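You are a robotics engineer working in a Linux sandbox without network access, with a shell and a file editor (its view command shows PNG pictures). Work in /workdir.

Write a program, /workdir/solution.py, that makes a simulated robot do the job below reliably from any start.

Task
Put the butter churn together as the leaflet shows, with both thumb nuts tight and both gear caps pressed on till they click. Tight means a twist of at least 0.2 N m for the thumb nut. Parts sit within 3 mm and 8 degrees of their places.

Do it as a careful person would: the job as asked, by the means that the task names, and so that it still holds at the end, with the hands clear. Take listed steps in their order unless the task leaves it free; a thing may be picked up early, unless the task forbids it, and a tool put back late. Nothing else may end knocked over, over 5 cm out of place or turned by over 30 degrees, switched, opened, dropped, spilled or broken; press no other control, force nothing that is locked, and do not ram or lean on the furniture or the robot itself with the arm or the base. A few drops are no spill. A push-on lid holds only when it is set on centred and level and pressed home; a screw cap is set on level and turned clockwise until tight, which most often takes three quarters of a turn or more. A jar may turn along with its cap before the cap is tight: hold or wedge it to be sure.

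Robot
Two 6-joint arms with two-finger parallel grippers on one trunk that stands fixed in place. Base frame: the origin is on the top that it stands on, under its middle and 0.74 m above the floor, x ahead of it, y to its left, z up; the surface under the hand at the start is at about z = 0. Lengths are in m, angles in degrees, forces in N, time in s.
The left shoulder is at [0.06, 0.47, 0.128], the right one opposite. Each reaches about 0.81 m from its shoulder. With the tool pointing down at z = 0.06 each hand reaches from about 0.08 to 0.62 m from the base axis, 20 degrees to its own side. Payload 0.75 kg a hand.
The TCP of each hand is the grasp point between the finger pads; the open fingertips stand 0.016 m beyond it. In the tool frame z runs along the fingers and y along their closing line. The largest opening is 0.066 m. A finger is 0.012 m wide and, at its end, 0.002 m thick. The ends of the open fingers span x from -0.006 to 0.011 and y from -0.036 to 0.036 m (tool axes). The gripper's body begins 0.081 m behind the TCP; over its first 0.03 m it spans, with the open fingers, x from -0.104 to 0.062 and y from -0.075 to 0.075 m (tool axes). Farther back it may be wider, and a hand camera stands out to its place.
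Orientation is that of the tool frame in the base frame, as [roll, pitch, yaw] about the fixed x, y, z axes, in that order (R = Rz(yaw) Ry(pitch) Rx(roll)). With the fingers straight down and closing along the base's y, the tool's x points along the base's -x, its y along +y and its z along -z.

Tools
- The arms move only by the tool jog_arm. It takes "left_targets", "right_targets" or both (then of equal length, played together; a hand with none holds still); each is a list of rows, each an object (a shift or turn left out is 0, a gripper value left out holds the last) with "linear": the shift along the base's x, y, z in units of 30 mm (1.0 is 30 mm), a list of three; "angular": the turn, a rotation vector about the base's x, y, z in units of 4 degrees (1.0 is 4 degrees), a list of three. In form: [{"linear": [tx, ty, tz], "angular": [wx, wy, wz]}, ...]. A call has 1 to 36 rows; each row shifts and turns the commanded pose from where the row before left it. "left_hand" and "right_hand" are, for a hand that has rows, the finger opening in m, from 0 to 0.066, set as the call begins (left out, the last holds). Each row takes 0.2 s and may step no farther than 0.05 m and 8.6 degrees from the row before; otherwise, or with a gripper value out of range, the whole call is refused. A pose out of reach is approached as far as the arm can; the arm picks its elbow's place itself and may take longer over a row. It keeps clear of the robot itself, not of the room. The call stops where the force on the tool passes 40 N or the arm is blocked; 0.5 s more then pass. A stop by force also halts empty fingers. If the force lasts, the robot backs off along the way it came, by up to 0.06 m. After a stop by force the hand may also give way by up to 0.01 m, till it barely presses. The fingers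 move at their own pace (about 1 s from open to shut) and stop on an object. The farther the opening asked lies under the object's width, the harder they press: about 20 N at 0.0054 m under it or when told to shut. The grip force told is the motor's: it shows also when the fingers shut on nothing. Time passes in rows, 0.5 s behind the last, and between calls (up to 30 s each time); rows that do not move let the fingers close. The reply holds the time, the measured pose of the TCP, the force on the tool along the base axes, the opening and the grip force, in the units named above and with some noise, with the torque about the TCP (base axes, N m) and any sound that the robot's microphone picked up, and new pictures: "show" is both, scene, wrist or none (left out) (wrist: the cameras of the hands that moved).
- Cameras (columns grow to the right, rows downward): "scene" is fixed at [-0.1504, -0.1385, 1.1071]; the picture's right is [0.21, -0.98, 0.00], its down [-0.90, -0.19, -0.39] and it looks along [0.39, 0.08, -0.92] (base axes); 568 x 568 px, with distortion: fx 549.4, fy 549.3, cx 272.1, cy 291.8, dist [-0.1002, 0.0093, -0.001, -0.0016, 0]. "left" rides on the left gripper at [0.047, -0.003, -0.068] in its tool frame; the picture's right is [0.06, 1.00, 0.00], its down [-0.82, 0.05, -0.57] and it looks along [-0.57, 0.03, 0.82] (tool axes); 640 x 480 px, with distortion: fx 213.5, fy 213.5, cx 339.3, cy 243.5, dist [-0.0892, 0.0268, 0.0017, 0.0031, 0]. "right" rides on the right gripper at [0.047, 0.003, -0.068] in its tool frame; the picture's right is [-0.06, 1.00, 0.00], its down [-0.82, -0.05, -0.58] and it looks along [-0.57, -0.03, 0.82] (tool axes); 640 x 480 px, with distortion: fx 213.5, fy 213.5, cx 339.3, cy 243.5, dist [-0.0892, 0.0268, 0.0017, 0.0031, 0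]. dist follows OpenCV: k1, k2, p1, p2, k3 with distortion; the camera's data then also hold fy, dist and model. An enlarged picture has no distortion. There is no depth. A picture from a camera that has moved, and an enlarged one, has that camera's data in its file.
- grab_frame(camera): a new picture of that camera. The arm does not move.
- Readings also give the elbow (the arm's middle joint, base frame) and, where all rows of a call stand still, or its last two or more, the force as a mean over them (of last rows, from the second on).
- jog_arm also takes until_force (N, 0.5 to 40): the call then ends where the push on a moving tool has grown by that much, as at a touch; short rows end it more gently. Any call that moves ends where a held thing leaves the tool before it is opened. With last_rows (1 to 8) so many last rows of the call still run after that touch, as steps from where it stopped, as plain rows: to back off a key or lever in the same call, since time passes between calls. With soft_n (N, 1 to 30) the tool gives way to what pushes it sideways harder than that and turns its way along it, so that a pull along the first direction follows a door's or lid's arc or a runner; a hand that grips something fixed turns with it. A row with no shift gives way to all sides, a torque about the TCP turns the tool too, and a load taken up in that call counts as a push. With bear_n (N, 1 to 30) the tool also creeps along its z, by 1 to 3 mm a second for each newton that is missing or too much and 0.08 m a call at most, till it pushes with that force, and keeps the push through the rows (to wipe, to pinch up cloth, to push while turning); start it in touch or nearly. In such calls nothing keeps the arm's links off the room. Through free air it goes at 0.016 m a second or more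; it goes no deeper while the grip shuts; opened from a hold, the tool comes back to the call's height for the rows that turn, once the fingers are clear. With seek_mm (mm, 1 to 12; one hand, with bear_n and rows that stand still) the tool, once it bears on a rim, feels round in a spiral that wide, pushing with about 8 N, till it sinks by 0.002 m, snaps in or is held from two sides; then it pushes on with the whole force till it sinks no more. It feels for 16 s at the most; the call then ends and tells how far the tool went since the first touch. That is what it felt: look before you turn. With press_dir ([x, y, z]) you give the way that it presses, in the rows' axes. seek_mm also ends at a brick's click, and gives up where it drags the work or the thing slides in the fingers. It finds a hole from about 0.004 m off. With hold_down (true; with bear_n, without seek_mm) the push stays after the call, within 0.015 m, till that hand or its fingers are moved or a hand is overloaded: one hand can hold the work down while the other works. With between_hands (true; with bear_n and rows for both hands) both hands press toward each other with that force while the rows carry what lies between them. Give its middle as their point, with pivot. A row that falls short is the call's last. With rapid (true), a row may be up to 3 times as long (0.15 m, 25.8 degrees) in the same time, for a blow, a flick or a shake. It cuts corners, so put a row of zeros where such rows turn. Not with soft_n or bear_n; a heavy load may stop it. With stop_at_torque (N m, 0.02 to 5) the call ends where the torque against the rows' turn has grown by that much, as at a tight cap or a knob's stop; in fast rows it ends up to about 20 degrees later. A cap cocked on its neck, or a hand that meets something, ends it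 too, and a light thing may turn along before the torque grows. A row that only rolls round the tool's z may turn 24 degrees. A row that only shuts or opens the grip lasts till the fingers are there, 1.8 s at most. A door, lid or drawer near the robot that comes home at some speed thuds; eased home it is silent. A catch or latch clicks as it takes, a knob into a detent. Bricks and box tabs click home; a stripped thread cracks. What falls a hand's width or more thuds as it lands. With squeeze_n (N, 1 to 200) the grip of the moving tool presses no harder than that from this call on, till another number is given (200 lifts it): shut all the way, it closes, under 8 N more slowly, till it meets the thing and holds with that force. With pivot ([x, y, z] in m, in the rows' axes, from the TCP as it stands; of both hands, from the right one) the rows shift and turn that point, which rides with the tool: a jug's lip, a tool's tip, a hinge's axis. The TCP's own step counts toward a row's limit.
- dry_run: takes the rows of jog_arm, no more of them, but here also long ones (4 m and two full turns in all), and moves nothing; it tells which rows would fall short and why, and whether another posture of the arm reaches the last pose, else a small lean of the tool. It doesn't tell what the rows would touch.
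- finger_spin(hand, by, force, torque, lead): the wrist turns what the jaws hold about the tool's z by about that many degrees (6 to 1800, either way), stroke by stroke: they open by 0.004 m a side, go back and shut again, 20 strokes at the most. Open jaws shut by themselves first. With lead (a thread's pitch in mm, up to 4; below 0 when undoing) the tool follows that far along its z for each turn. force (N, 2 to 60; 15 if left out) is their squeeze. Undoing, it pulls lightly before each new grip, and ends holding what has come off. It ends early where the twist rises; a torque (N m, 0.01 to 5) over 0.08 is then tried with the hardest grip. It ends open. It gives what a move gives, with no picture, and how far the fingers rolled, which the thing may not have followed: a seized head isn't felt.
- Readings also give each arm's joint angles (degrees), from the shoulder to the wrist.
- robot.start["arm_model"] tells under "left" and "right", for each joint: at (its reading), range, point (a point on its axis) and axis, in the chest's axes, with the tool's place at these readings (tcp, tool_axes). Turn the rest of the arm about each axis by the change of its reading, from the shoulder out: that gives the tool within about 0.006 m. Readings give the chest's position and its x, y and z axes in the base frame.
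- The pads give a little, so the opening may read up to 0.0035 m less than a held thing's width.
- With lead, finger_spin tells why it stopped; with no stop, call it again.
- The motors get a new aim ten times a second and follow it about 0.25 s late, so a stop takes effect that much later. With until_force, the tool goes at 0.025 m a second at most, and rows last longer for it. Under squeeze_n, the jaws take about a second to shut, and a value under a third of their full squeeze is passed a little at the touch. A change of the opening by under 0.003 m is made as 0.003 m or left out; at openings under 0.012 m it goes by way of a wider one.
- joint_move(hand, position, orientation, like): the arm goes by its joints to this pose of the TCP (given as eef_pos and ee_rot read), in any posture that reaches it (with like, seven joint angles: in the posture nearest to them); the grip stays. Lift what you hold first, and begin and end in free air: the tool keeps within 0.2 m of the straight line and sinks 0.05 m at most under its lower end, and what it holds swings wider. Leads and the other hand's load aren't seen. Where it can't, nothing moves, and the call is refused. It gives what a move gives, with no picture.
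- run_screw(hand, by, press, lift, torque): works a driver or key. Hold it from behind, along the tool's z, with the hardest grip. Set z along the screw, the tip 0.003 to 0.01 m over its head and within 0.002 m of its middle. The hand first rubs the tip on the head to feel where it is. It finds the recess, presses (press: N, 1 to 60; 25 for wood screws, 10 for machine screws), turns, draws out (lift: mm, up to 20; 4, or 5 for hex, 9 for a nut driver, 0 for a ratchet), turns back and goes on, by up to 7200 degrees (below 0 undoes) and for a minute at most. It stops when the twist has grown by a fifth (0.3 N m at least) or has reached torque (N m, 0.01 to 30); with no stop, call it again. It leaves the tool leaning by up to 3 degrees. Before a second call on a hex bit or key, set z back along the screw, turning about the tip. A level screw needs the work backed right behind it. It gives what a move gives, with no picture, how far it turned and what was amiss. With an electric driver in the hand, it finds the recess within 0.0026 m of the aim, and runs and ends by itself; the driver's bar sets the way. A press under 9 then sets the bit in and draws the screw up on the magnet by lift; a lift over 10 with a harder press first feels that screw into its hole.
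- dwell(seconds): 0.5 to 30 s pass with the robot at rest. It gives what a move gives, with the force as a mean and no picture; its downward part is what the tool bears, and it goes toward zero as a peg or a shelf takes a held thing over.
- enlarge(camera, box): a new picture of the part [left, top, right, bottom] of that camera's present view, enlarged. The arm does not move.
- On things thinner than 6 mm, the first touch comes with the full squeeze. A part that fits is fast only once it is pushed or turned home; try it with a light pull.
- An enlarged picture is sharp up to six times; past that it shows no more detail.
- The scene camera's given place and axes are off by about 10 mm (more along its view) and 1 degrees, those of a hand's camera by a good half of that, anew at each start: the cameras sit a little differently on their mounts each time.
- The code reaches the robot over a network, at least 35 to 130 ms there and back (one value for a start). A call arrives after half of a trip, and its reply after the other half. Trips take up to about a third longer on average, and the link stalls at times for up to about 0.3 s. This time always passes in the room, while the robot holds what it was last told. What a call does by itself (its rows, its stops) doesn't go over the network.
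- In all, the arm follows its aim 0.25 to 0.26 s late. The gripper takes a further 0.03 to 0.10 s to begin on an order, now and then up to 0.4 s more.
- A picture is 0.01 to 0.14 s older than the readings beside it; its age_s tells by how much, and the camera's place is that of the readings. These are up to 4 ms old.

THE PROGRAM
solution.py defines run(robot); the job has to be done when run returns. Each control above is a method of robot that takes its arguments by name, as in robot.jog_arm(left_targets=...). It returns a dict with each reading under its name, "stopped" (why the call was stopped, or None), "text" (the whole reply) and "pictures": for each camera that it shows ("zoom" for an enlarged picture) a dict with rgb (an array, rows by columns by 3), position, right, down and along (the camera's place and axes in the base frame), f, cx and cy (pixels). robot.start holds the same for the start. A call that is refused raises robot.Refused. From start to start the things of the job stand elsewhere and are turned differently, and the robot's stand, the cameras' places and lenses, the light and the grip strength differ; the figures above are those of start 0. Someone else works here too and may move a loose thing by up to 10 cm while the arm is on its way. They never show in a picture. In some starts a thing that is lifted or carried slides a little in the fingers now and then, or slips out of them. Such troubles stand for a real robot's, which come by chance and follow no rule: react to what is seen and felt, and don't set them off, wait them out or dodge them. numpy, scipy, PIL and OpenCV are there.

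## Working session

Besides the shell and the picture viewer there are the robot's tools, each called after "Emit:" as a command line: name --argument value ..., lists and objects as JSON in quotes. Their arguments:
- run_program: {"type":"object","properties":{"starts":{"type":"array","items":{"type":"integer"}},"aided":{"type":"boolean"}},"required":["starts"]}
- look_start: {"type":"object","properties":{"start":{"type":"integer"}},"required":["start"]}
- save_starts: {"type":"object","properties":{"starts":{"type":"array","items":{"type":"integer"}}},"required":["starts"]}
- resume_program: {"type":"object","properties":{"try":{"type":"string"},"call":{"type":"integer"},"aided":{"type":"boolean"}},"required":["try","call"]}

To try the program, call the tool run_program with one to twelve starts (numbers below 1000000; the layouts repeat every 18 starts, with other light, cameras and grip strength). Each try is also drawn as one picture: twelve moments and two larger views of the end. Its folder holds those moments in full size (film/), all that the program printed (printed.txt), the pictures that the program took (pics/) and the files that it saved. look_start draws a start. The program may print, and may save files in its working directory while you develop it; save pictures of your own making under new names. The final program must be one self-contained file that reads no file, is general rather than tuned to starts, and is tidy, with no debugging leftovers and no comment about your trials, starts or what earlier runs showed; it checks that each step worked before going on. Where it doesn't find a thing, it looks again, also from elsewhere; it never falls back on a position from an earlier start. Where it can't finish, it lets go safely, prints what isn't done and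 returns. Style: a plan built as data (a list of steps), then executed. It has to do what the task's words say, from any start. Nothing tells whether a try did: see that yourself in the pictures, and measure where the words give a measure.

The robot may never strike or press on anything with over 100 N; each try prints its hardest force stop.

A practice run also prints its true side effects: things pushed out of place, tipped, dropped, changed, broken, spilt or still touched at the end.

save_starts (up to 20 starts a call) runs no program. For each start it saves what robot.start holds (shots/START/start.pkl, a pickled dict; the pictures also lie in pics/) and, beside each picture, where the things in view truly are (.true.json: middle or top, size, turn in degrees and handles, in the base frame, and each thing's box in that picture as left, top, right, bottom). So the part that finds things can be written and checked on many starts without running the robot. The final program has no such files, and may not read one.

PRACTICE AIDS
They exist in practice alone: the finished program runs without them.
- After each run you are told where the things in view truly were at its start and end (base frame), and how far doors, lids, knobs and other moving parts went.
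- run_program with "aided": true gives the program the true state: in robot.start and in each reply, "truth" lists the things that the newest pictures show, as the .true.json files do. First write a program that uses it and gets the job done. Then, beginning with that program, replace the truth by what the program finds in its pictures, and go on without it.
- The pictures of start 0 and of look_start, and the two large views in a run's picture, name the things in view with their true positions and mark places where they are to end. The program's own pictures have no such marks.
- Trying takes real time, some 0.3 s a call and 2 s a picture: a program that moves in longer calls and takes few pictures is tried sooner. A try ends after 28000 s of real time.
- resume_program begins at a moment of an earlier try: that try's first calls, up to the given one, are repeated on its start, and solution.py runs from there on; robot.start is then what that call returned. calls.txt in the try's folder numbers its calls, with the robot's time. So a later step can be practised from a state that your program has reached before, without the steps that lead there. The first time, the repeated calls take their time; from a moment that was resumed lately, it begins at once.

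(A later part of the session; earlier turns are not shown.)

View /tmp/m.png

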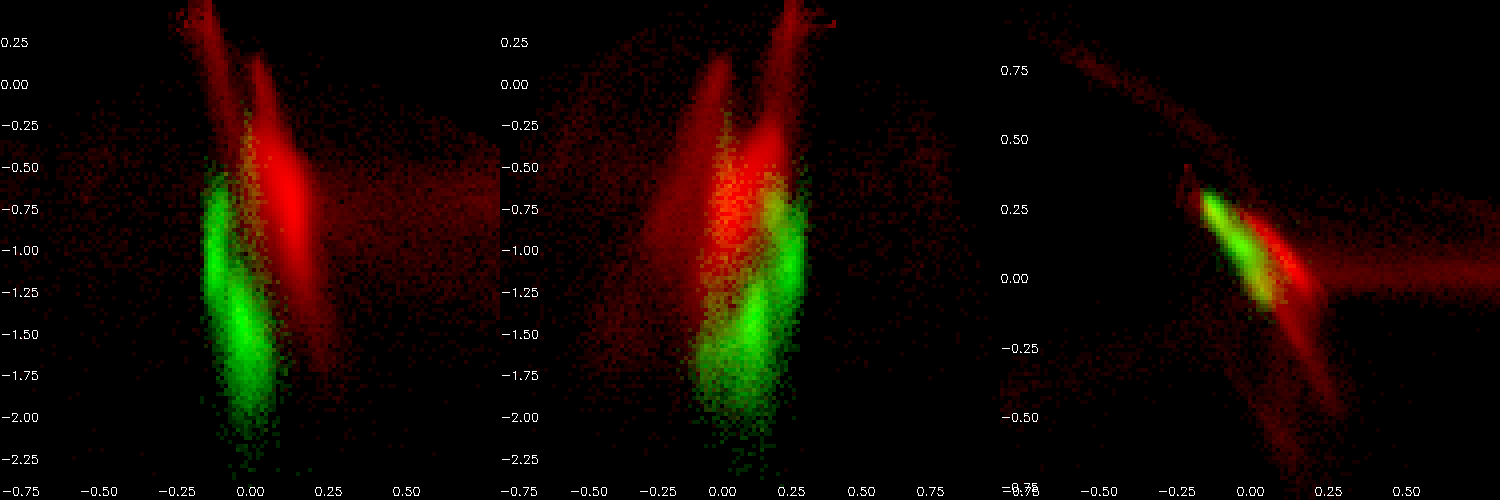

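```bash
cd /workdir && ls src tools dev && wc -l src/*.py && cat src/50_calibrate.py
```

```text
dev:
base0.py
common.py
e1.py
e10.py
e2.py
e3.py
e4.py
e5.py
e6.py
e7.py
e8.py
e9.py
full.py
harness.py
parts.py
short.py
survey.py
watch.py

src:
00_head.py
10_shape.py
20_view.py
30_parts.py
40_arm.py
50_calibrate.py
60_scene.py
70_measure.py
72_search.py
75_ways.py
80_hands.py
85_steps.py
90_job.py

tools:
b1.py
bcol.py
build.py
bundle.py
churn.py
det.py
drift.py
dropped.py
ed.py
fake.py
fing.py
lg.sh
lib.py
liddim.py
loose.py
mock.py
models0.py
mont.py
pairs.py
par.sh
plans.py
plot.py
raw.py
replay.py
standdim.py
standvote.py
surv.py
tilted.py
   111 src/00_head.py
   184 src/10_shape.py
   213 src/20_view.py
   181 src/30_parts.py
   279 src/40_arm.py
   120 src/50_calibrate.py
   158 src/60_scene.py
   220 src/70_measure.py
   230 src/72_search.py
   175 src/75_ways.py
   186 src/80_hands.py
   269 src/85_steps.py
    89 src/90_job.py
  2415 total


# ---------------------------------------------------------------- calibration

class Map:
    """A grid over the table's top."""

    def __init__(self, low, high, pitch):
        self.low, self.pitch = np.array(low, float), pitch
        self.points = np.stack(np.meshgrid(*(np.arange(a, b, pitch) for a, b in zip(low, high)), indexing="ij"), -1)

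    def sample(self, view, image, height):
        """The image laid out on the grid at that height, and where the view really shows it."""
        points = np.dstack([self.points, np.full(self.points.shape[:2], height)])
        pixels = view.project(points).astype(np.float32)
        ahead = unit(points - view.eye) @ view.frame[:3, 2] > 0.5
        free = cv2.remap(view.free, pixels, None, cv2.INTER_NEAREST) > 0
        return cv2.remap(image, pixels, None, cv2.INTER_LINEAR), ahead & free

    def stencil(self, shape, reach):
        """A function of x and y, sampled at this grid's pitch."""
        steps = np.arange(-(reach // self.pitch), reach // self.pitch + 1) * self.pitch
        return shape(np.stack(np.meshgrid(steps, steps, indexing="ij"), -1)).astype(np.float32)


def fit_fingers(view, opening):
    """Where the fingers are in a view that has the camera's told place on the hand. They may be
    much nearer or farther than told."""
    edges = finger_edges(opening)
    sight = unit(FINGERTIP - view.eye)
    hits = [hit for along in range(-36, 37, 3) for hit in slide(view, edges, pose(along * sight), 24)]
    guesses = [place for _, place in sorted(hits, key=lambda hit: -hit[0])[:8]] + [np.eye(4)]
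    return max((fit([view], edges, guess, firmness(8, 8, 3, 3), (24, 14, 9, 6, 4, 3, 2)) for guess in guesses),
               key=lambda found: found.score)


def locate_camera(arm):
    """Finds how the camera sits on the hand from its view of the fingers."""
    view = arm.picture(apply(arm.tool, (5, 0, 0)), 54)
    view.frame, view.screens = arm.told_mount, []
    found = fit_fingers(view, arm.opening)
    if found.score > arm.mount_score:
        arm.mount, arm.mount_score = inverse(found.place) @ arm.told_mount, found.score


def board_view(view):
    """The view with the boards in white on black; the red lid counts as hiding them."""
    image = view.image.blurred(1.0)
    red, green, blue = np.moveaxis(image, 2, 0)
    light = image.mean(2)
    mask = (light < 0.6 * np.percentile(light[view.free > 0], 75)) & (red > 1.12 * green) & (red > 1.2 * blue)
    mask = cv2.morphologyEx(mask.astype(np.uint8), cv2.MORPH_OPEN, np.ones((5, 5)))
    mask = cv2.morphologyEx(mask, cv2.MORPH_CLOSE, np.ones((9, 9)))
    result = copy(view)
    result.image = Image(np.dstack([200 * mask] * 3))
    result.free = view.free * cv2.erode((red < 2.5 * green + 15).astype(np.uint8), np.ones((13, 13)))
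    return result


def guess_boards(views):
    """The two boards' rough places: the dasher board is the one farther left."""
    table = Map((20, -760), (600, 600), 8)
    votes, looks = np.zeros((2, *table.points.shape[:2]), np.float32)
    for view in views:
        mask, seen = table.sample(view, view.image.rgb[..., 0], BOARD_HEIGHT)
        votes += seen * (mask / 100 - 1)
        looks += seen

    def square(spin, points):
        reach = np.abs(points @ turn(Z, spin)[:2, :2]).max(-1)
        return (reach < 120) - 1.0 * ((reach > 140) & (reach < 165))

    turns = range(-130, -49, 5)
    scores = np.array([cv2.filter2D(votes / (looks + 0.5), -1, table.stencil(partial(square, spin), 240),
                                    borderType=cv2.BORDER_CONSTANT) for spin in turns])
    places = []
    for _ in BOARDS:
        spin, *cell = np.unravel_index(scores.argmax(), scores.shape)
        middle = table.points[tuple(cell)]
        places.append(shift(*middle) @ turn(Z, turns[spin]))
        scores[:, np.linalg.norm(table.points - middle, axis=2) < 250] = -np.inf
    return dict(zip(BOARDS, sorted(places, key=lambda place: -place[1, 3])))


def calibrate(arms, views):
    """Finds the offsets of both arms' joints together with the boards' places, so that the
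    boards' edges fit in all views. Gives those places and how well they fit."""
    masks = [board_view(view) for view in views]
    guesses = guess_boards(masks)
    spread = np.r_[[1.5, 0.7, 0.7, 3, 1.5, 3, 0.3, 0.3, 0.3, 0.15, 0.15, 0.15] * 2, [40, 40, 8] * 2]

    def arrange(values):
        for arm, own in zip(arms, values[:24].reshape(2, 12)):
            arm.offsets, arm.flange = own[:6], pose(own[6:9], rotation(np.radians(own[9:])))
        boards = [guess @ shift(x, y) @ turn(Z, spin)
                  for guess, (x, y, spin) in zip(guesses.values(), values[24:].reshape(2, 3))]
        return boards, [view.arm.true(view.reading) @ view.arm.mount for view in views]

    values = np.zeros(len(spread))
    for reach in (40, 40, 28, 20, 14, 14, 10, 10, 8, 8, 8, 7, 7, 7, 7, 7, 7, 6, 6, 5, 5, 4, 4, 3, 3, 2.5, 2.5):
        nudged = [arrange(values + step) for step in 1e-3 * np.eye(len(values))]
        boards, cameras = arrange(values)
        matrix, pull, scores = np.diag(spread ** -2.0), -values / spread ** 2, []
        for (i, view), (j, shape) in product(enumerate(masks if reach > 7 else views), enumerate(BOARDS.values())):
            view.frame = cameras[i]
            trace = Trace(view, shape, boards[j], limit=200)
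            if len(trace.points) < 10:
                continue
            width = 0.4 * reach
            gaps, trust, best = trace.search(reach).pulls(boards[j], width)
            slopes = trace.jacobian(boards[j]) @ np.array(
                [difference(boards[j], cameras[i] @ inverse(c[i]) @ b[j]) * 1e3 for b, c in nudged]).T
            weighted = slopes.T * trace.weight * trace.contour * trust / (9 * width ** 2)
            matrix, pull = matrix + weighted @ slopes, pull + weighted @ gaps
            scores.extend(best[trace.contour])
        values += np.linalg.solve(matrix, pull)
    boards, _ = arrange(values)
    for view in views:
        view.arm.posed(view)
    return dict(zip(BOARDS, boards)), float(np.mean(scores))
```

```bash
cd /workdir && cat src/00_head.py src/10_shape.py src/20_view.py
```

```text
"""Assembles the butter churn as its leaflet shows.

Lengths are in mm and poses are 4 x 4 matrices. Every part has an edge model that is fitted to
enlarged pictures of the hand cameras: where it lies, how it sits in the fingers and whether it
has gone home. The job itself is the list PLAN at the end of the file.
"""
from contextlib import suppress
from copy import copy
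from dataclasses import dataclass
from functools import lru_cache, partial
from itertools import combinations, islice, product

import cv2
import numpy as np
from scipy.spatial import ConvexHull
from scipy.spatial.transform import Rotation

cv2.setNumThreads(1)


class Setback(Exception):
    """Something did not go as planned, and the step has to be begun anew."""


class Lost(Setback):
    """A thing is not where it was thought to be, so the table has to be searched again."""


class Doubt(Setback):
    """A fastening looks right, but the hand has not felt or heard that it holds."""


# ---------------------------------------------------------------- poses

X, Y, Z = np.eye(3)


def unit(v):
    v = np.asarray(v, float)
    return v / np.maximum(np.linalg.norm(v, axis=-1, keepdims=True), 1e-12)


def limited(v, length):
    return unit(v) * min(np.linalg.norm(v), length)


def rotation(vector):
    """The rotation matrix of a rotation vector in radians."""
    return cv2.Rodrigues(np.asarray(vector, float))[0]


def rotation_vector(matrix):
    return Rotation.from_matrix(matrix[:3, :3]).as_rotvec()


def pose(position=(0, 0, 0), axes=None):
    result = np.eye(4)
    result[:3, 3] = position
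    if axes is not None:
        result[:3, :3] = axes[:3, :3]
    return result


def shift(x=0.0, y=0.0, z=0.0):
    return pose((x, y, z))


def turn(axis, degrees):
    return pose(axes=rotation(unit(axis) * np.radians(degrees)))


def inverse(frame):
    return np.linalg.inv(frame)


def apply(frame, points):
    return np.asarray(points, float) @ frame[:3, :3].T + frame[:3, 3]


def moved(frame, step):
    """The frame after a step (shift, rotation vector) in its own axes."""
    return frame @ pose(step[:3], rotation(step[3:]))


def difference(frame, other):
    """The step in the frame's own axes that leads to the other frame."""
    relative = inverse(frame) @ other
    return np.r_[relative[:3, 3], rotation_vector(relative)]


def angle_between(a, b):
    return np.degrees(np.arccos(np.clip(unit(a) @ unit(b), -1, 1)))


def swing(a, b):
    """The smallest turn that takes direction a to direction b."""
    axis = np.cross(a, b)
    return turn(axis if np.linalg.norm(axis) > 1e-9 else X, angle_between(a, b))


def heading(frame):
    return np.degrees(np.arctan2(frame[1, 0] - frame[0, 1], frame[0, 0] + frame[1, 1]))


def wrapped(degrees, period=360.0):
    return (degrees + period / 2) % period - period / 2


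def polar(radius, degrees):
    angle = np.radians(degrees)
    return np.stack(np.broadcast_arrays(radius * np.cos(angle), radius * np.sin(angle)), -1)


# ---------------------------------------------------------------- edge models

class Shape:
    """A rigid thing: sample points on its edges, and the solids that may hide them.

    An edge sample holds the centre of its rounding, its tangent, the normals of its two faces,
    the radius of the rounding and a weight. A sample on a round flank has no face normals; the
    sign of its radius tells which of the two outlines it stands for.
    """

    def __init__(self, spacing):
        self.spacing = spacing
        self.edges = np.zeros((0, 14))
        self.tubes = []
        self.prisms = []

    def _add(self, points, tangents, first, second, radius, weight):
        points, tangents, first, second = np.broadcast_arrays(points, tangents, first, second)
        centres = points - radius * (first + second) / (1 + np.sum(first * second, 1))[:, None]
        rest = np.tile([radius, weight], (len(points), 1))
        if weight > 0:
            self.edges = np.vstack([self.edges, np.hstack([centres, tangents, first, second, rest])])

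    def _stations(self, length, least=1):
        count = max(least, int(round(length / self.spacing)))
        return (np.arange(count)[:, None] + 0.5) / count

    def turned(self, outer, inner=(), at=(0, 0), weight=1.0, solid=True):
        """A body of revolution from the bottom up: rows of radius, height[, rounding[, weight]]."""
        outer, inner = ([tuple(row) + (0.0, 1.0)[len(row) - 2:] for row in rows] for rows in (outer, inner))
        core = inner[::-1] or [(0, outer[-1][1], 0, 0), (0, outer[0][1], 0, 0)]
        profile = np.array(outer + core, float)
        sides = np.roll(profile[:, :2], -1, 0) - profile[:, :2]
        normals = unit(sides[:, ::-1] * [1, -1])
        centre = np.r_[at, 0.0]
        for i, (radius, height, rounding, share) in enumerate(profile):
            around = 360 * self._stations(2 * np.pi * radius, 16)[:, 0]
            out = np.c_[polar(1, around), 0 * around]
            first, second = (out * n[0] + Z * n[1] for n in (normals[i - 1], normals[i]))
            self._add(centre + radius * out + height * Z, np.cross(Z, out), first, second, rounding, share * weight)
        for (r0, z0, *_), (r1, z1, *_) in zip(outer, outer[1:]):
            if z1 - z0 > 2.5 and abs(r1 - r0) < 0.2 * (z1 - z0):
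                along = 0.1 + 0.8 * self._stations(z1 - z0, 2)
                for radius in (r0 + r1) / 2 * np.array([1, -1]):
                    self._add(centre + (z0 + along * (z1 - z0)) * Z, Z, 0 * Z, 0 * Z, radius, weight)
        levels = np.unique(profile[:, 1]) if solid else []
        for z0, z1 in zip(levels, levels[1:]):
            ends = [z0 + 1e-6, z1 - 1e-6]
            outside, bore = (np.interp(ends, *np.array(rows)[:, 1::-1].T) for rows in (outer, core[::-1]))
            self.tubes.append((*at, z0, z1, outside.min(), bore.max()))
        return self

    def prism(self, loops, z0, z1, rounding=0.0, weight=1.0, upright=True, foot=0.5, gap=()):
        """Outlines drawn up from z0 to z1: the outer one counter-clockwise, holes clockwise. A gap
        is a hole without edges of its own."""
        walls = [np.c_[gap, np.roll(gap, -1, 0) - gap]] if len(gap) else []
        for loop in loops:
            start = np.c_[loop, np.zeros(len(loop))]
            sides = np.roll(start, -1, 0) - start
            normals = unit(np.cross(sides, Z))
            walls.append(np.c_[start[:, :2], sides[:, :2]])
            for i, (corner, side, normal) in enumerate(zip(start, sides, normals)):
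                length = np.linalg.norm(side)
                along = corner + side * (0.5 + (self._stations(length) - 0.5) * (1 - 2 * rounding / length))
                self._add(along + z1 * Z, unit(side), normal, Z, rounding, weight)
                self._add(along + z0 * Z, unit(side), normal, -Z, rounding, weight * foot)
                if upright and np.cross(normals[i - 1], normal)[2] > 0.5:
                    heights = z0 + (0.1 + 0.8 * self._stations(z1 - z0)) * (z1 - z0)
                    self._add(corner + heights * Z, Z, normals[i - 1], normal, rounding, weight)
        self.prisms.append((np.vstack(walls), z0, z1, rounding))
        return self

    def wire(self, corners):
        """A line of edges that always shows as an outline."""
        for start, end in zip(np.array(corners[:-1], float), np.array(corners[1:], float)):
            along = 0.05 + 0.9 * self._stations(np.linalg.norm(end - start))
            self._add(start + along * (end - start), unit(end - start), 0 * Z, 0 * Z, 1e-6, 1.0)
        return self

    def joined(self, other, place=np.eye(4), weight=1.0):
        """This shape together with another that stands upright at the given place."""
        both = Shape(self.spacing)
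        edges = other.edges.copy()
        edges[:, :12] = (edges[:, :12].reshape(-1, 3) @ place[:3, :3].T).reshape(-1, 12)
        edges[:, :3] += place[:3, 3]
        edges[:, 13] *= weight
        flat, (dx, dy, dz) = place[:2, :2], place[:3, 3]
        both.edges = np.vstack([self.edges, edges[edges[:, 13] > 0]])
        both.tubes = self.tubes + [(*(flat @ [x, y] + [dx, dy]), z0 + dz, z1 + dz, radius, bore)
                                   for x, y, z0, z1, radius, bore in other.tubes]
        both.prisms = self.prisms + [(np.c_[w[:, :2] @ flat.T + [dx, dy], w[:, 2:] @ flat.T], z0 + dz, z1 + dz, r)
                                     for w, z0, z1, r in other.prisms]
        return both

    def balls(self):
        """Points with radii that stand for the thing when it is an obstacle."""
        slim = self.edges[np.abs(self.edges[:, 12]) < 14]
        _, chosen = np.unique(np.round(slim[:, :3] / 3), axis=0, return_index=True)
        return np.c_[slim[chosen, :3], np.abs(slim[chosen, 12])]

    def hides(self, points, eye):
        """Which of the points lie behind or in a solid, seen from the eye (own frame)."""
        hidden = np.zeros(len(points), bool)
        rays = eye - points
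        climb = np.where(np.abs(rays[:, 2]) < 1e-6, 1e-6, rays[:, 2])

        def within(z0, z1):
            ends = np.clip(np.sort((np.array([[z0], [z1]]) - points[:, 2]) / climb, 0), 0, 1)
            which = np.flatnonzero((ends[1] > ends[0]) & ~hidden)
            first, last = (points[which, :2] + end[which, None] * rays[which, :2] for end in ends)
            return which, first, last - first

        for x, y, z0, z1, radius, bore in self.tubes:
            which, start, run = within(z0, z1)
            start = start - [x, y]
            share = np.clip(-np.sum(start * run, 1) / (np.sum(run * run, 1) + 1e-12), 0, 1)
            nearest = np.linalg.norm(start + share[:, None] * run, axis=1)
            farthest = np.maximum(np.linalg.norm(start, axis=1), np.linalg.norm(start + run, axis=1))
            hidden[which] = (nearest < radius) & (farthest > bore)
        for walls, z0, z1, _ in self.prisms:
            which, start, run = within(z0, z1)
            run = run + 1e-6
            dx, dy = walls[:, 0] - start[:, :1], walls[:, 1] - start[:, 1:]
            across = run[:, :1] * walls[:, 3] - run[:, 1:] * walls[:, 2] + 1e-15
            on_ray = (dx * walls[:, 3] - dy * walls[:, 2]) / across
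            on_wall = (dx * run[:, 1:] - dy * run[:, :1]) / across
            crossing = (on_wall >= 0) & (on_wall < 1) & (on_ray > 0)
            hidden[which] = (crossing & (on_ray < 1)).any(1) | (crossing.sum(1) % 2 == 1)
        return hidden

    def outline(self, eye):
        """The edges that show from the eye: points, tangents, outward normals, weights, and
        whether each is a silhouette."""
        centre, tangent, first, second = (self.edges[:, i:i + 3] for i in (0, 3, 6, 9))
        radius, weight = self.edges[:, 12:].T
        sight = unit(centre - eye)
        side = unit(np.cross(tangent, sight))
        middle = first + second
        flank = ~middle.any(1)
        facing = np.c_[np.sum(first * sight, 1), np.sum(second * sight, 1)] < 0
        contour = flank | (facing[:, 0] != facing[:, 1])
        side *= np.where(flank, np.sign(radius), np.sign(np.sum(side * middle, 1)))[:, None]
        outward = np.where(contour[:, None], side, unit(middle))
        points = centre + np.abs(radius)[:, None] * outward
        weight = weight * np.where(contour, 1.0, np.where(radius > 0.45, 0.15, 0.6))
        shown = np.flatnonzero((flank | facing.any(1)) & (np.abs(np.sum(tangent * sight, 1)) < 0.98))
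        clear = points + outward * np.where(flank, 0.2, 0.2 + 0.45 * radius)[:, None]
        shown = shown[~self.hides(clear[shown], eye)]
        return points[shown], tangent[shown], outward[shown], weight[shown], contour[shown]


def rectangle(length, width):
    return np.array([[1, -1], [1, 1], [-1, 1], [-1, -1]]) * [length / 2, width / 2]


def toothed(count, tooth):
    """The outline of a gear; a half tooth is given from the root up as radius and half width."""
    radius, half = np.array(tooth, float).T
    spread = np.degrees(np.arcsin(half / radius))
    angles = np.arange(count)[:, None] * 360 / count + np.r_[-spread, spread[::-1]]
    return polar(np.r_[radius, radius[::-1]], angles).reshape(-1, 2)


class Hull:
    """The convex solid round some points."""

    def __init__(self, corners):
        self.corners = np.array(list(corners), float)
        self.planes = np.unique(ConvexHull(self.corners).equations.round(6), axis=0)

    def depths(self, points):
        return points @ self.planes[:, :3].T + self.planes[:, 3]

    def distance(self, points):
        return self.depths(points).max(1)

    def hides(self, points, eye):
        here, there = self.depths(points) - 0.4, self.depths(eye) - 0.4
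        crossing = here / (here - there + 1e-12)
        enters = np.where(here > 0, np.where(there > 0, 2, crossing), 0).max(1)
        leaves = np.where(there > 0, np.where(here > 0, -1, crossing), 1).min(1)
        return enters < leaves


# ---------------------------------------------------------------- pictures and fitting

@dataclass(eq=False)
class Image:
    rgb: np.ndarray

    @lru_cache(maxsize=8)
    def blurred(self, sigma):
        return cv2.GaussianBlur(self.rgb.astype(np.float32), (0, 0), sigma)

    @lru_cache(maxsize=3)
    def edge_layers(self, pitch):
        """For eight directions: how clearly the thinned image has an edge across it nearby."""
        image = self.blurred(0.8 * pitch)[::pitch, ::pitch]
        level = np.linalg.norm(image, axis=2) + 40
        du, dv = (cv2.Sobel(image, cv2.CV_32F, *order, scale=0.25) for order in ((1, 0), (0, 1)))
        uu, vv, uv = (np.sum(a * b, 2) / level ** 2 for a, b in ((du, du), (dv, dv), (du, dv)))
        power = uu + vv
        clarity = power / (power + 0.06 ** 2)
        layers = (clarity * ((c * c * uu + 2 * c * s * uv + s * s * vv) / (power + 1e-9)) ** 4
                  for c, s in polar(1, np.arange(8) * 22.5).astype(np.float32))
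        return [cv2.GaussianBlur(layer, (0, 0), 0.8) - 0.5 * cv2.blur(layer, (15, 15)) for layer in layers]


class View:
    """One picture with its lens; `frame` is the camera's pose."""

    def __init__(self, picture, frame=None):
        self.image = Image(picture["rgb"])
        self.height, self.width = picture["rgb"].shape[:2]
        self.focal = np.array([picture["f"], picture.get("fy", picture["f"])])
        self.centre = np.array([picture["cx"], picture["cy"]])
        self.distortion = np.array(picture.get("dist", np.zeros(5)), float)
        axes = np.c_[picture["right"], picture["down"], picture["along"]]
        self.frame = frame if frame is not None else pose(
            np.array(picture["position"]) * 1000, Rotation.from_matrix(axes).as_matrix())
        self.free = np.ones((self.height, self.width), np.uint8)
        self.screens = []

    def cover(self, hulls, frame):
        """Marks what those solids hide."""
        for hull in hulls:
            corners = apply(frame, hull.corners)
            shares = np.linspace(0, 1, 12)[:, None, None, None]
            points = (corners[:, None] + shares * (corners - corners[:, None])).reshape(-1, 3)
            pixels = self.project(points[unit(points - self.eye) @ self.frame[:3, 2] > 0.35])
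            outline = cv2.convexHull(np.clip(pixels, -3000, 3000).astype(np.int32))
            cv2.fillConvexPoly(self.free, outline, 0)
            cv2.polylines(self.free, [outline], True, 0, 5)

    @property
    def eye(self):
        return self.frame[:3, 3]

    def shifted(self, way):
        result = copy(self)
        result.frame = pose(way) @ self.frame
        return result

    def project(self, points):
        local = (np.asarray(points, float) - self.eye) @ self.frame[:3, :3]
        x, y = np.moveaxis(local[..., :2] / np.maximum(local[..., 2:], 1e-3), -1, 0)
        if self.distortion.any():
            k1, k2, p1, p2, k3 = self.distortion
            square = np.minimum(x * x + y * y, 8.0)
            gain = 1 + square * (k1 + square * (k2 + square * k3))
            x, y = (x * gain + 2 * p1 * x * y + p2 * (square + 2 * x * x),
                    y * gain + 2 * p2 * x * y + p1 * (square + 2 * y * y))
        return np.stack([x, y], -1) * self.focal + self.centre

    def rays(self, pixels):
        flat = ((np.asarray(pixels, float) - self.centre) / self.focal).reshape(-1, 1, 2)
        if self.distortion.any():
            flat = cv2.undistortPointsIter(flat, np.eye(3), self.distortion, None, None, (3, 30, 1e-7))
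        return unit(np.c_[flat[:, 0], np.ones(len(flat))]) @ self.frame[:3, :3].T

    def on_level(self, pixel, height):
        ray = self.rays(pixel)[0]
        return self.eye + ray * (height - self.eye[2]) / ray[2]

    def shows(self, points):
        pixels = self.project(points).round()
        inside = np.all((pixels > 3) & (pixels < np.array([self.width, self.height]) - 4), -1)
        inside &= unit(points - self.eye) @ self.frame[:3, 2] > 0.4
        columns, rows = (pixels * inside[:, None]).astype(int).T
        return inside & (self.free[rows, columns] > 0)

    def colours(self, pixels, sigma=1.0):
        grid = np.asarray(pixels, np.float32)
        found = cv2.remap(self.image.blurred(sigma), grid.reshape(len(grid), -1, 2), None, cv2.INTER_LINEAR,
                          borderMode=cv2.BORDER_REPLICATE)
        return found.reshape(grid.shape[:-1] + (3,))

    def scale(self, point):
        """Pixels for each mm at that point."""
        ray = unit(point - self.eye)
        return np.linalg.norm(self.project(point + unit(np.cross(ray, self.frame[:3, 1]))) - self.project(point))


class Trace:
    """The model's edges in one view, and the picture's edges that lie beside them."""

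    def __init__(self, view, shape, place, screens=(), limit=500):
        self.view = view
        points, tangents, outward, weight, contour = shape.outline(apply(inverse(place), view.eye))
        world = apply(place, points)
        keep = np.flatnonzero(view.shows(world))
        for screen, frame in (*view.screens, *screens):
            back = inverse(frame)
            keep = keep[~screen.hides(apply(back, world[keep]), apply(back, view.eye))]
        if len(keep) > limit:
            keep = keep[np.linspace(0, len(keep) - 1, limit).astype(int)]
        self.points, self.weight, self.contour = points[keep], weight[keep], contour[keep]
        self.pixels = view.project(world[keep])
        self.along = unit(view.project(apply(place, self.points + 0.1 * tangents[keep])) - self.pixels)
        self.normals = self.along[:, ::-1] * [1, -1]
        out = view.project(apply(place, self.points + 0.1 * outward[keep])) - self.pixels
        self.normals *= np.where(np.sum(out * self.normals, 1) < 0, -1, 1)[:, None]
        self.offsets = self.strength = None

    def search(self, reach):
        """Finds the steps in colour across each edge, up to `reach` pixels to both sides."""
        pitch = max(1, int(reach / 7))
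        stations = np.arange(-int(reach / pitch) - 2, int(reach / pitch) + 3) * pitch
        line = self.pixels[:, None] + stations[:, None] * self.normals[:, None]
        sigma = 0.8 * min(pitch, 3)
        profile = sum(self.view.colours(line + k * pitch * self.along[:, None], sigma) for k in (-1.5, 0, 1.5)) / 3
        slope = np.linalg.norm(profile[:, 2:] - profile[:, :-2], axis=2)
        before, here, after = slope[:, :-2], slope[:, 1:-1], slope[:, 2:]
        peak = (here > before) & (here >= after)
        self.offsets = stations[2:-2] + pitch * peak * (after - before) / (2 * (2 * here - before - after) + 1e-6)
        contrast = here / (np.linalg.norm(profile[:, 2:-2], axis=2) + 40)
        clarity = contrast ** 2 / (contrast ** 2 + 0.05 ** 2)
        self.strength = peak * clarity * (0.75 + 0.25 * np.minimum(contrast / 0.3, 1))
        return self

    def pulls(self, place, width):
        """For each sample: how far the picture's edge lies off it, and how surely."""
        drift = np.sum((self.view.project(apply(place, self.points)) - self.pixels) * self.normals, 1)
        gaps = self.offsets - drift[:, None]
        votes = self.strength * np.exp(-0.5 * (gaps / width) ** 2)
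        total = votes.sum(1)
        return np.sum(votes * gaps, 1) / (total + 1e-9), total / (total + 0.15), votes.max(1)

    def jacobian(self, place):
        base = self.view.project(apply(place, self.points))
        slopes = np.stack([np.sum((self.view.project(apply(place, self.points + 0.01 * axis)) - base)
                                  * self.normals, 1) * 100 for axis in (X, Y, Z)], 1)
        return np.c_[slopes, np.cross(self.points, slopes)]


@dataclass
class Fit:
    place: np.ndarray
    score: float
    count: float
    information: np.ndarray


def firmness(across, along, tilt, spin):
    """The information matrix of a guess that is good to so many mm and degrees (own axes)."""
    return np.diag(np.r_[across, across, along, np.radians([tilt, tilt, spin])] ** -2.0)


def fit(views, shape, place, prior, reaches=(14, 7, 4, 3), screens=(), anchor=None):
    """Moves the shape till its edges lie on those of the pictures."""
    anchor = place if anchor is None else anchor
    score, count, information = 0.0, 0.0, np.zeros((6, 6))
    for reach in reaches:
        traces = [Trace(view, shape, place, screens) for view in views]
        traces = [trace.search(reach) for trace in traces if len(trace.points)]
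        if not traces:
            return Fit(place, 0.0, 0.0, np.zeros((6, 6)))
        slopes = np.vstack([trace.jacobian(place) for trace in traces])
        weight = np.concatenate([trace.weight for trace in traces])
        for width in reach * np.array([0.5, 0.45, 0.4, 0.35, 0.3]):
            gaps, trust, best = np.hstack([trace.pulls(place, width) for trace in traces])
            weighted = slopes.T * weight * trust / (4 * width ** 2)
            information = weighted @ slopes
            step = np.linalg.solve(information + prior, weighted @ gaps + prior @ difference(place, anchor))
            place = moved(place, step)
        count = weight.sum()
        score = weight @ best / count
    return Fit(place, score, count, information)


def slide(view, shape, place, reach, screens=(), keep=1):
    """Tries the shape at all shifts across the line of sight, up to `reach` mm; gives the best
    places, each with its score."""
    trace = Trace(view, shape, place, screens, limit=160)
    if len(trace.points) < 8:
        return []
    middle = apply(place, trace.points.mean(0))
    scale = view.scale(middle)
    pitch = int(np.clip(round(np.ptp(trace.pixels, axis=0).max() / 60), 1, 4))
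    span = int(min(reach * scale, 250) / pitch) + 1
    layers = view.image.edge_layers(pitch)
    total = np.zeros((2 * span + 1, 2 * span + 1), np.float32)
    kinds = np.round(np.arctan2(trace.normals[:, 1], trace.normals[:, 0]) / np.pi * len(layers)).astype(int)
    for (u, v), kind, weight in zip(np.round(trace.pixels / pitch).astype(int), kinds, trace.weight):
        top, left = max(span - v, 0), max(span - u, 0)
        patch = layers[kind % len(layers)][v - span + top:v + span + 1, u - span + left:u + span + 1]
        total[top:top + patch.shape[0], left:left + patch.shape[1]] += weight * patch
    total /= trace.weight.sum()
    rows, columns = np.nonzero(total == cv2.dilate(total, np.ones((7, 7))))
    found = []
    for i in np.argsort(-total[rows, columns])[:keep]:
        ray = view.rays(view.project(middle) + (np.array([columns[i], rows[i]]) - span) * pitch)[0]
        offset = view.eye + ray * np.linalg.norm(middle - view.eye) - middle
        found.append((float(total[rows[i], columns[i]]), pose(offset) @ place))
    return found
```

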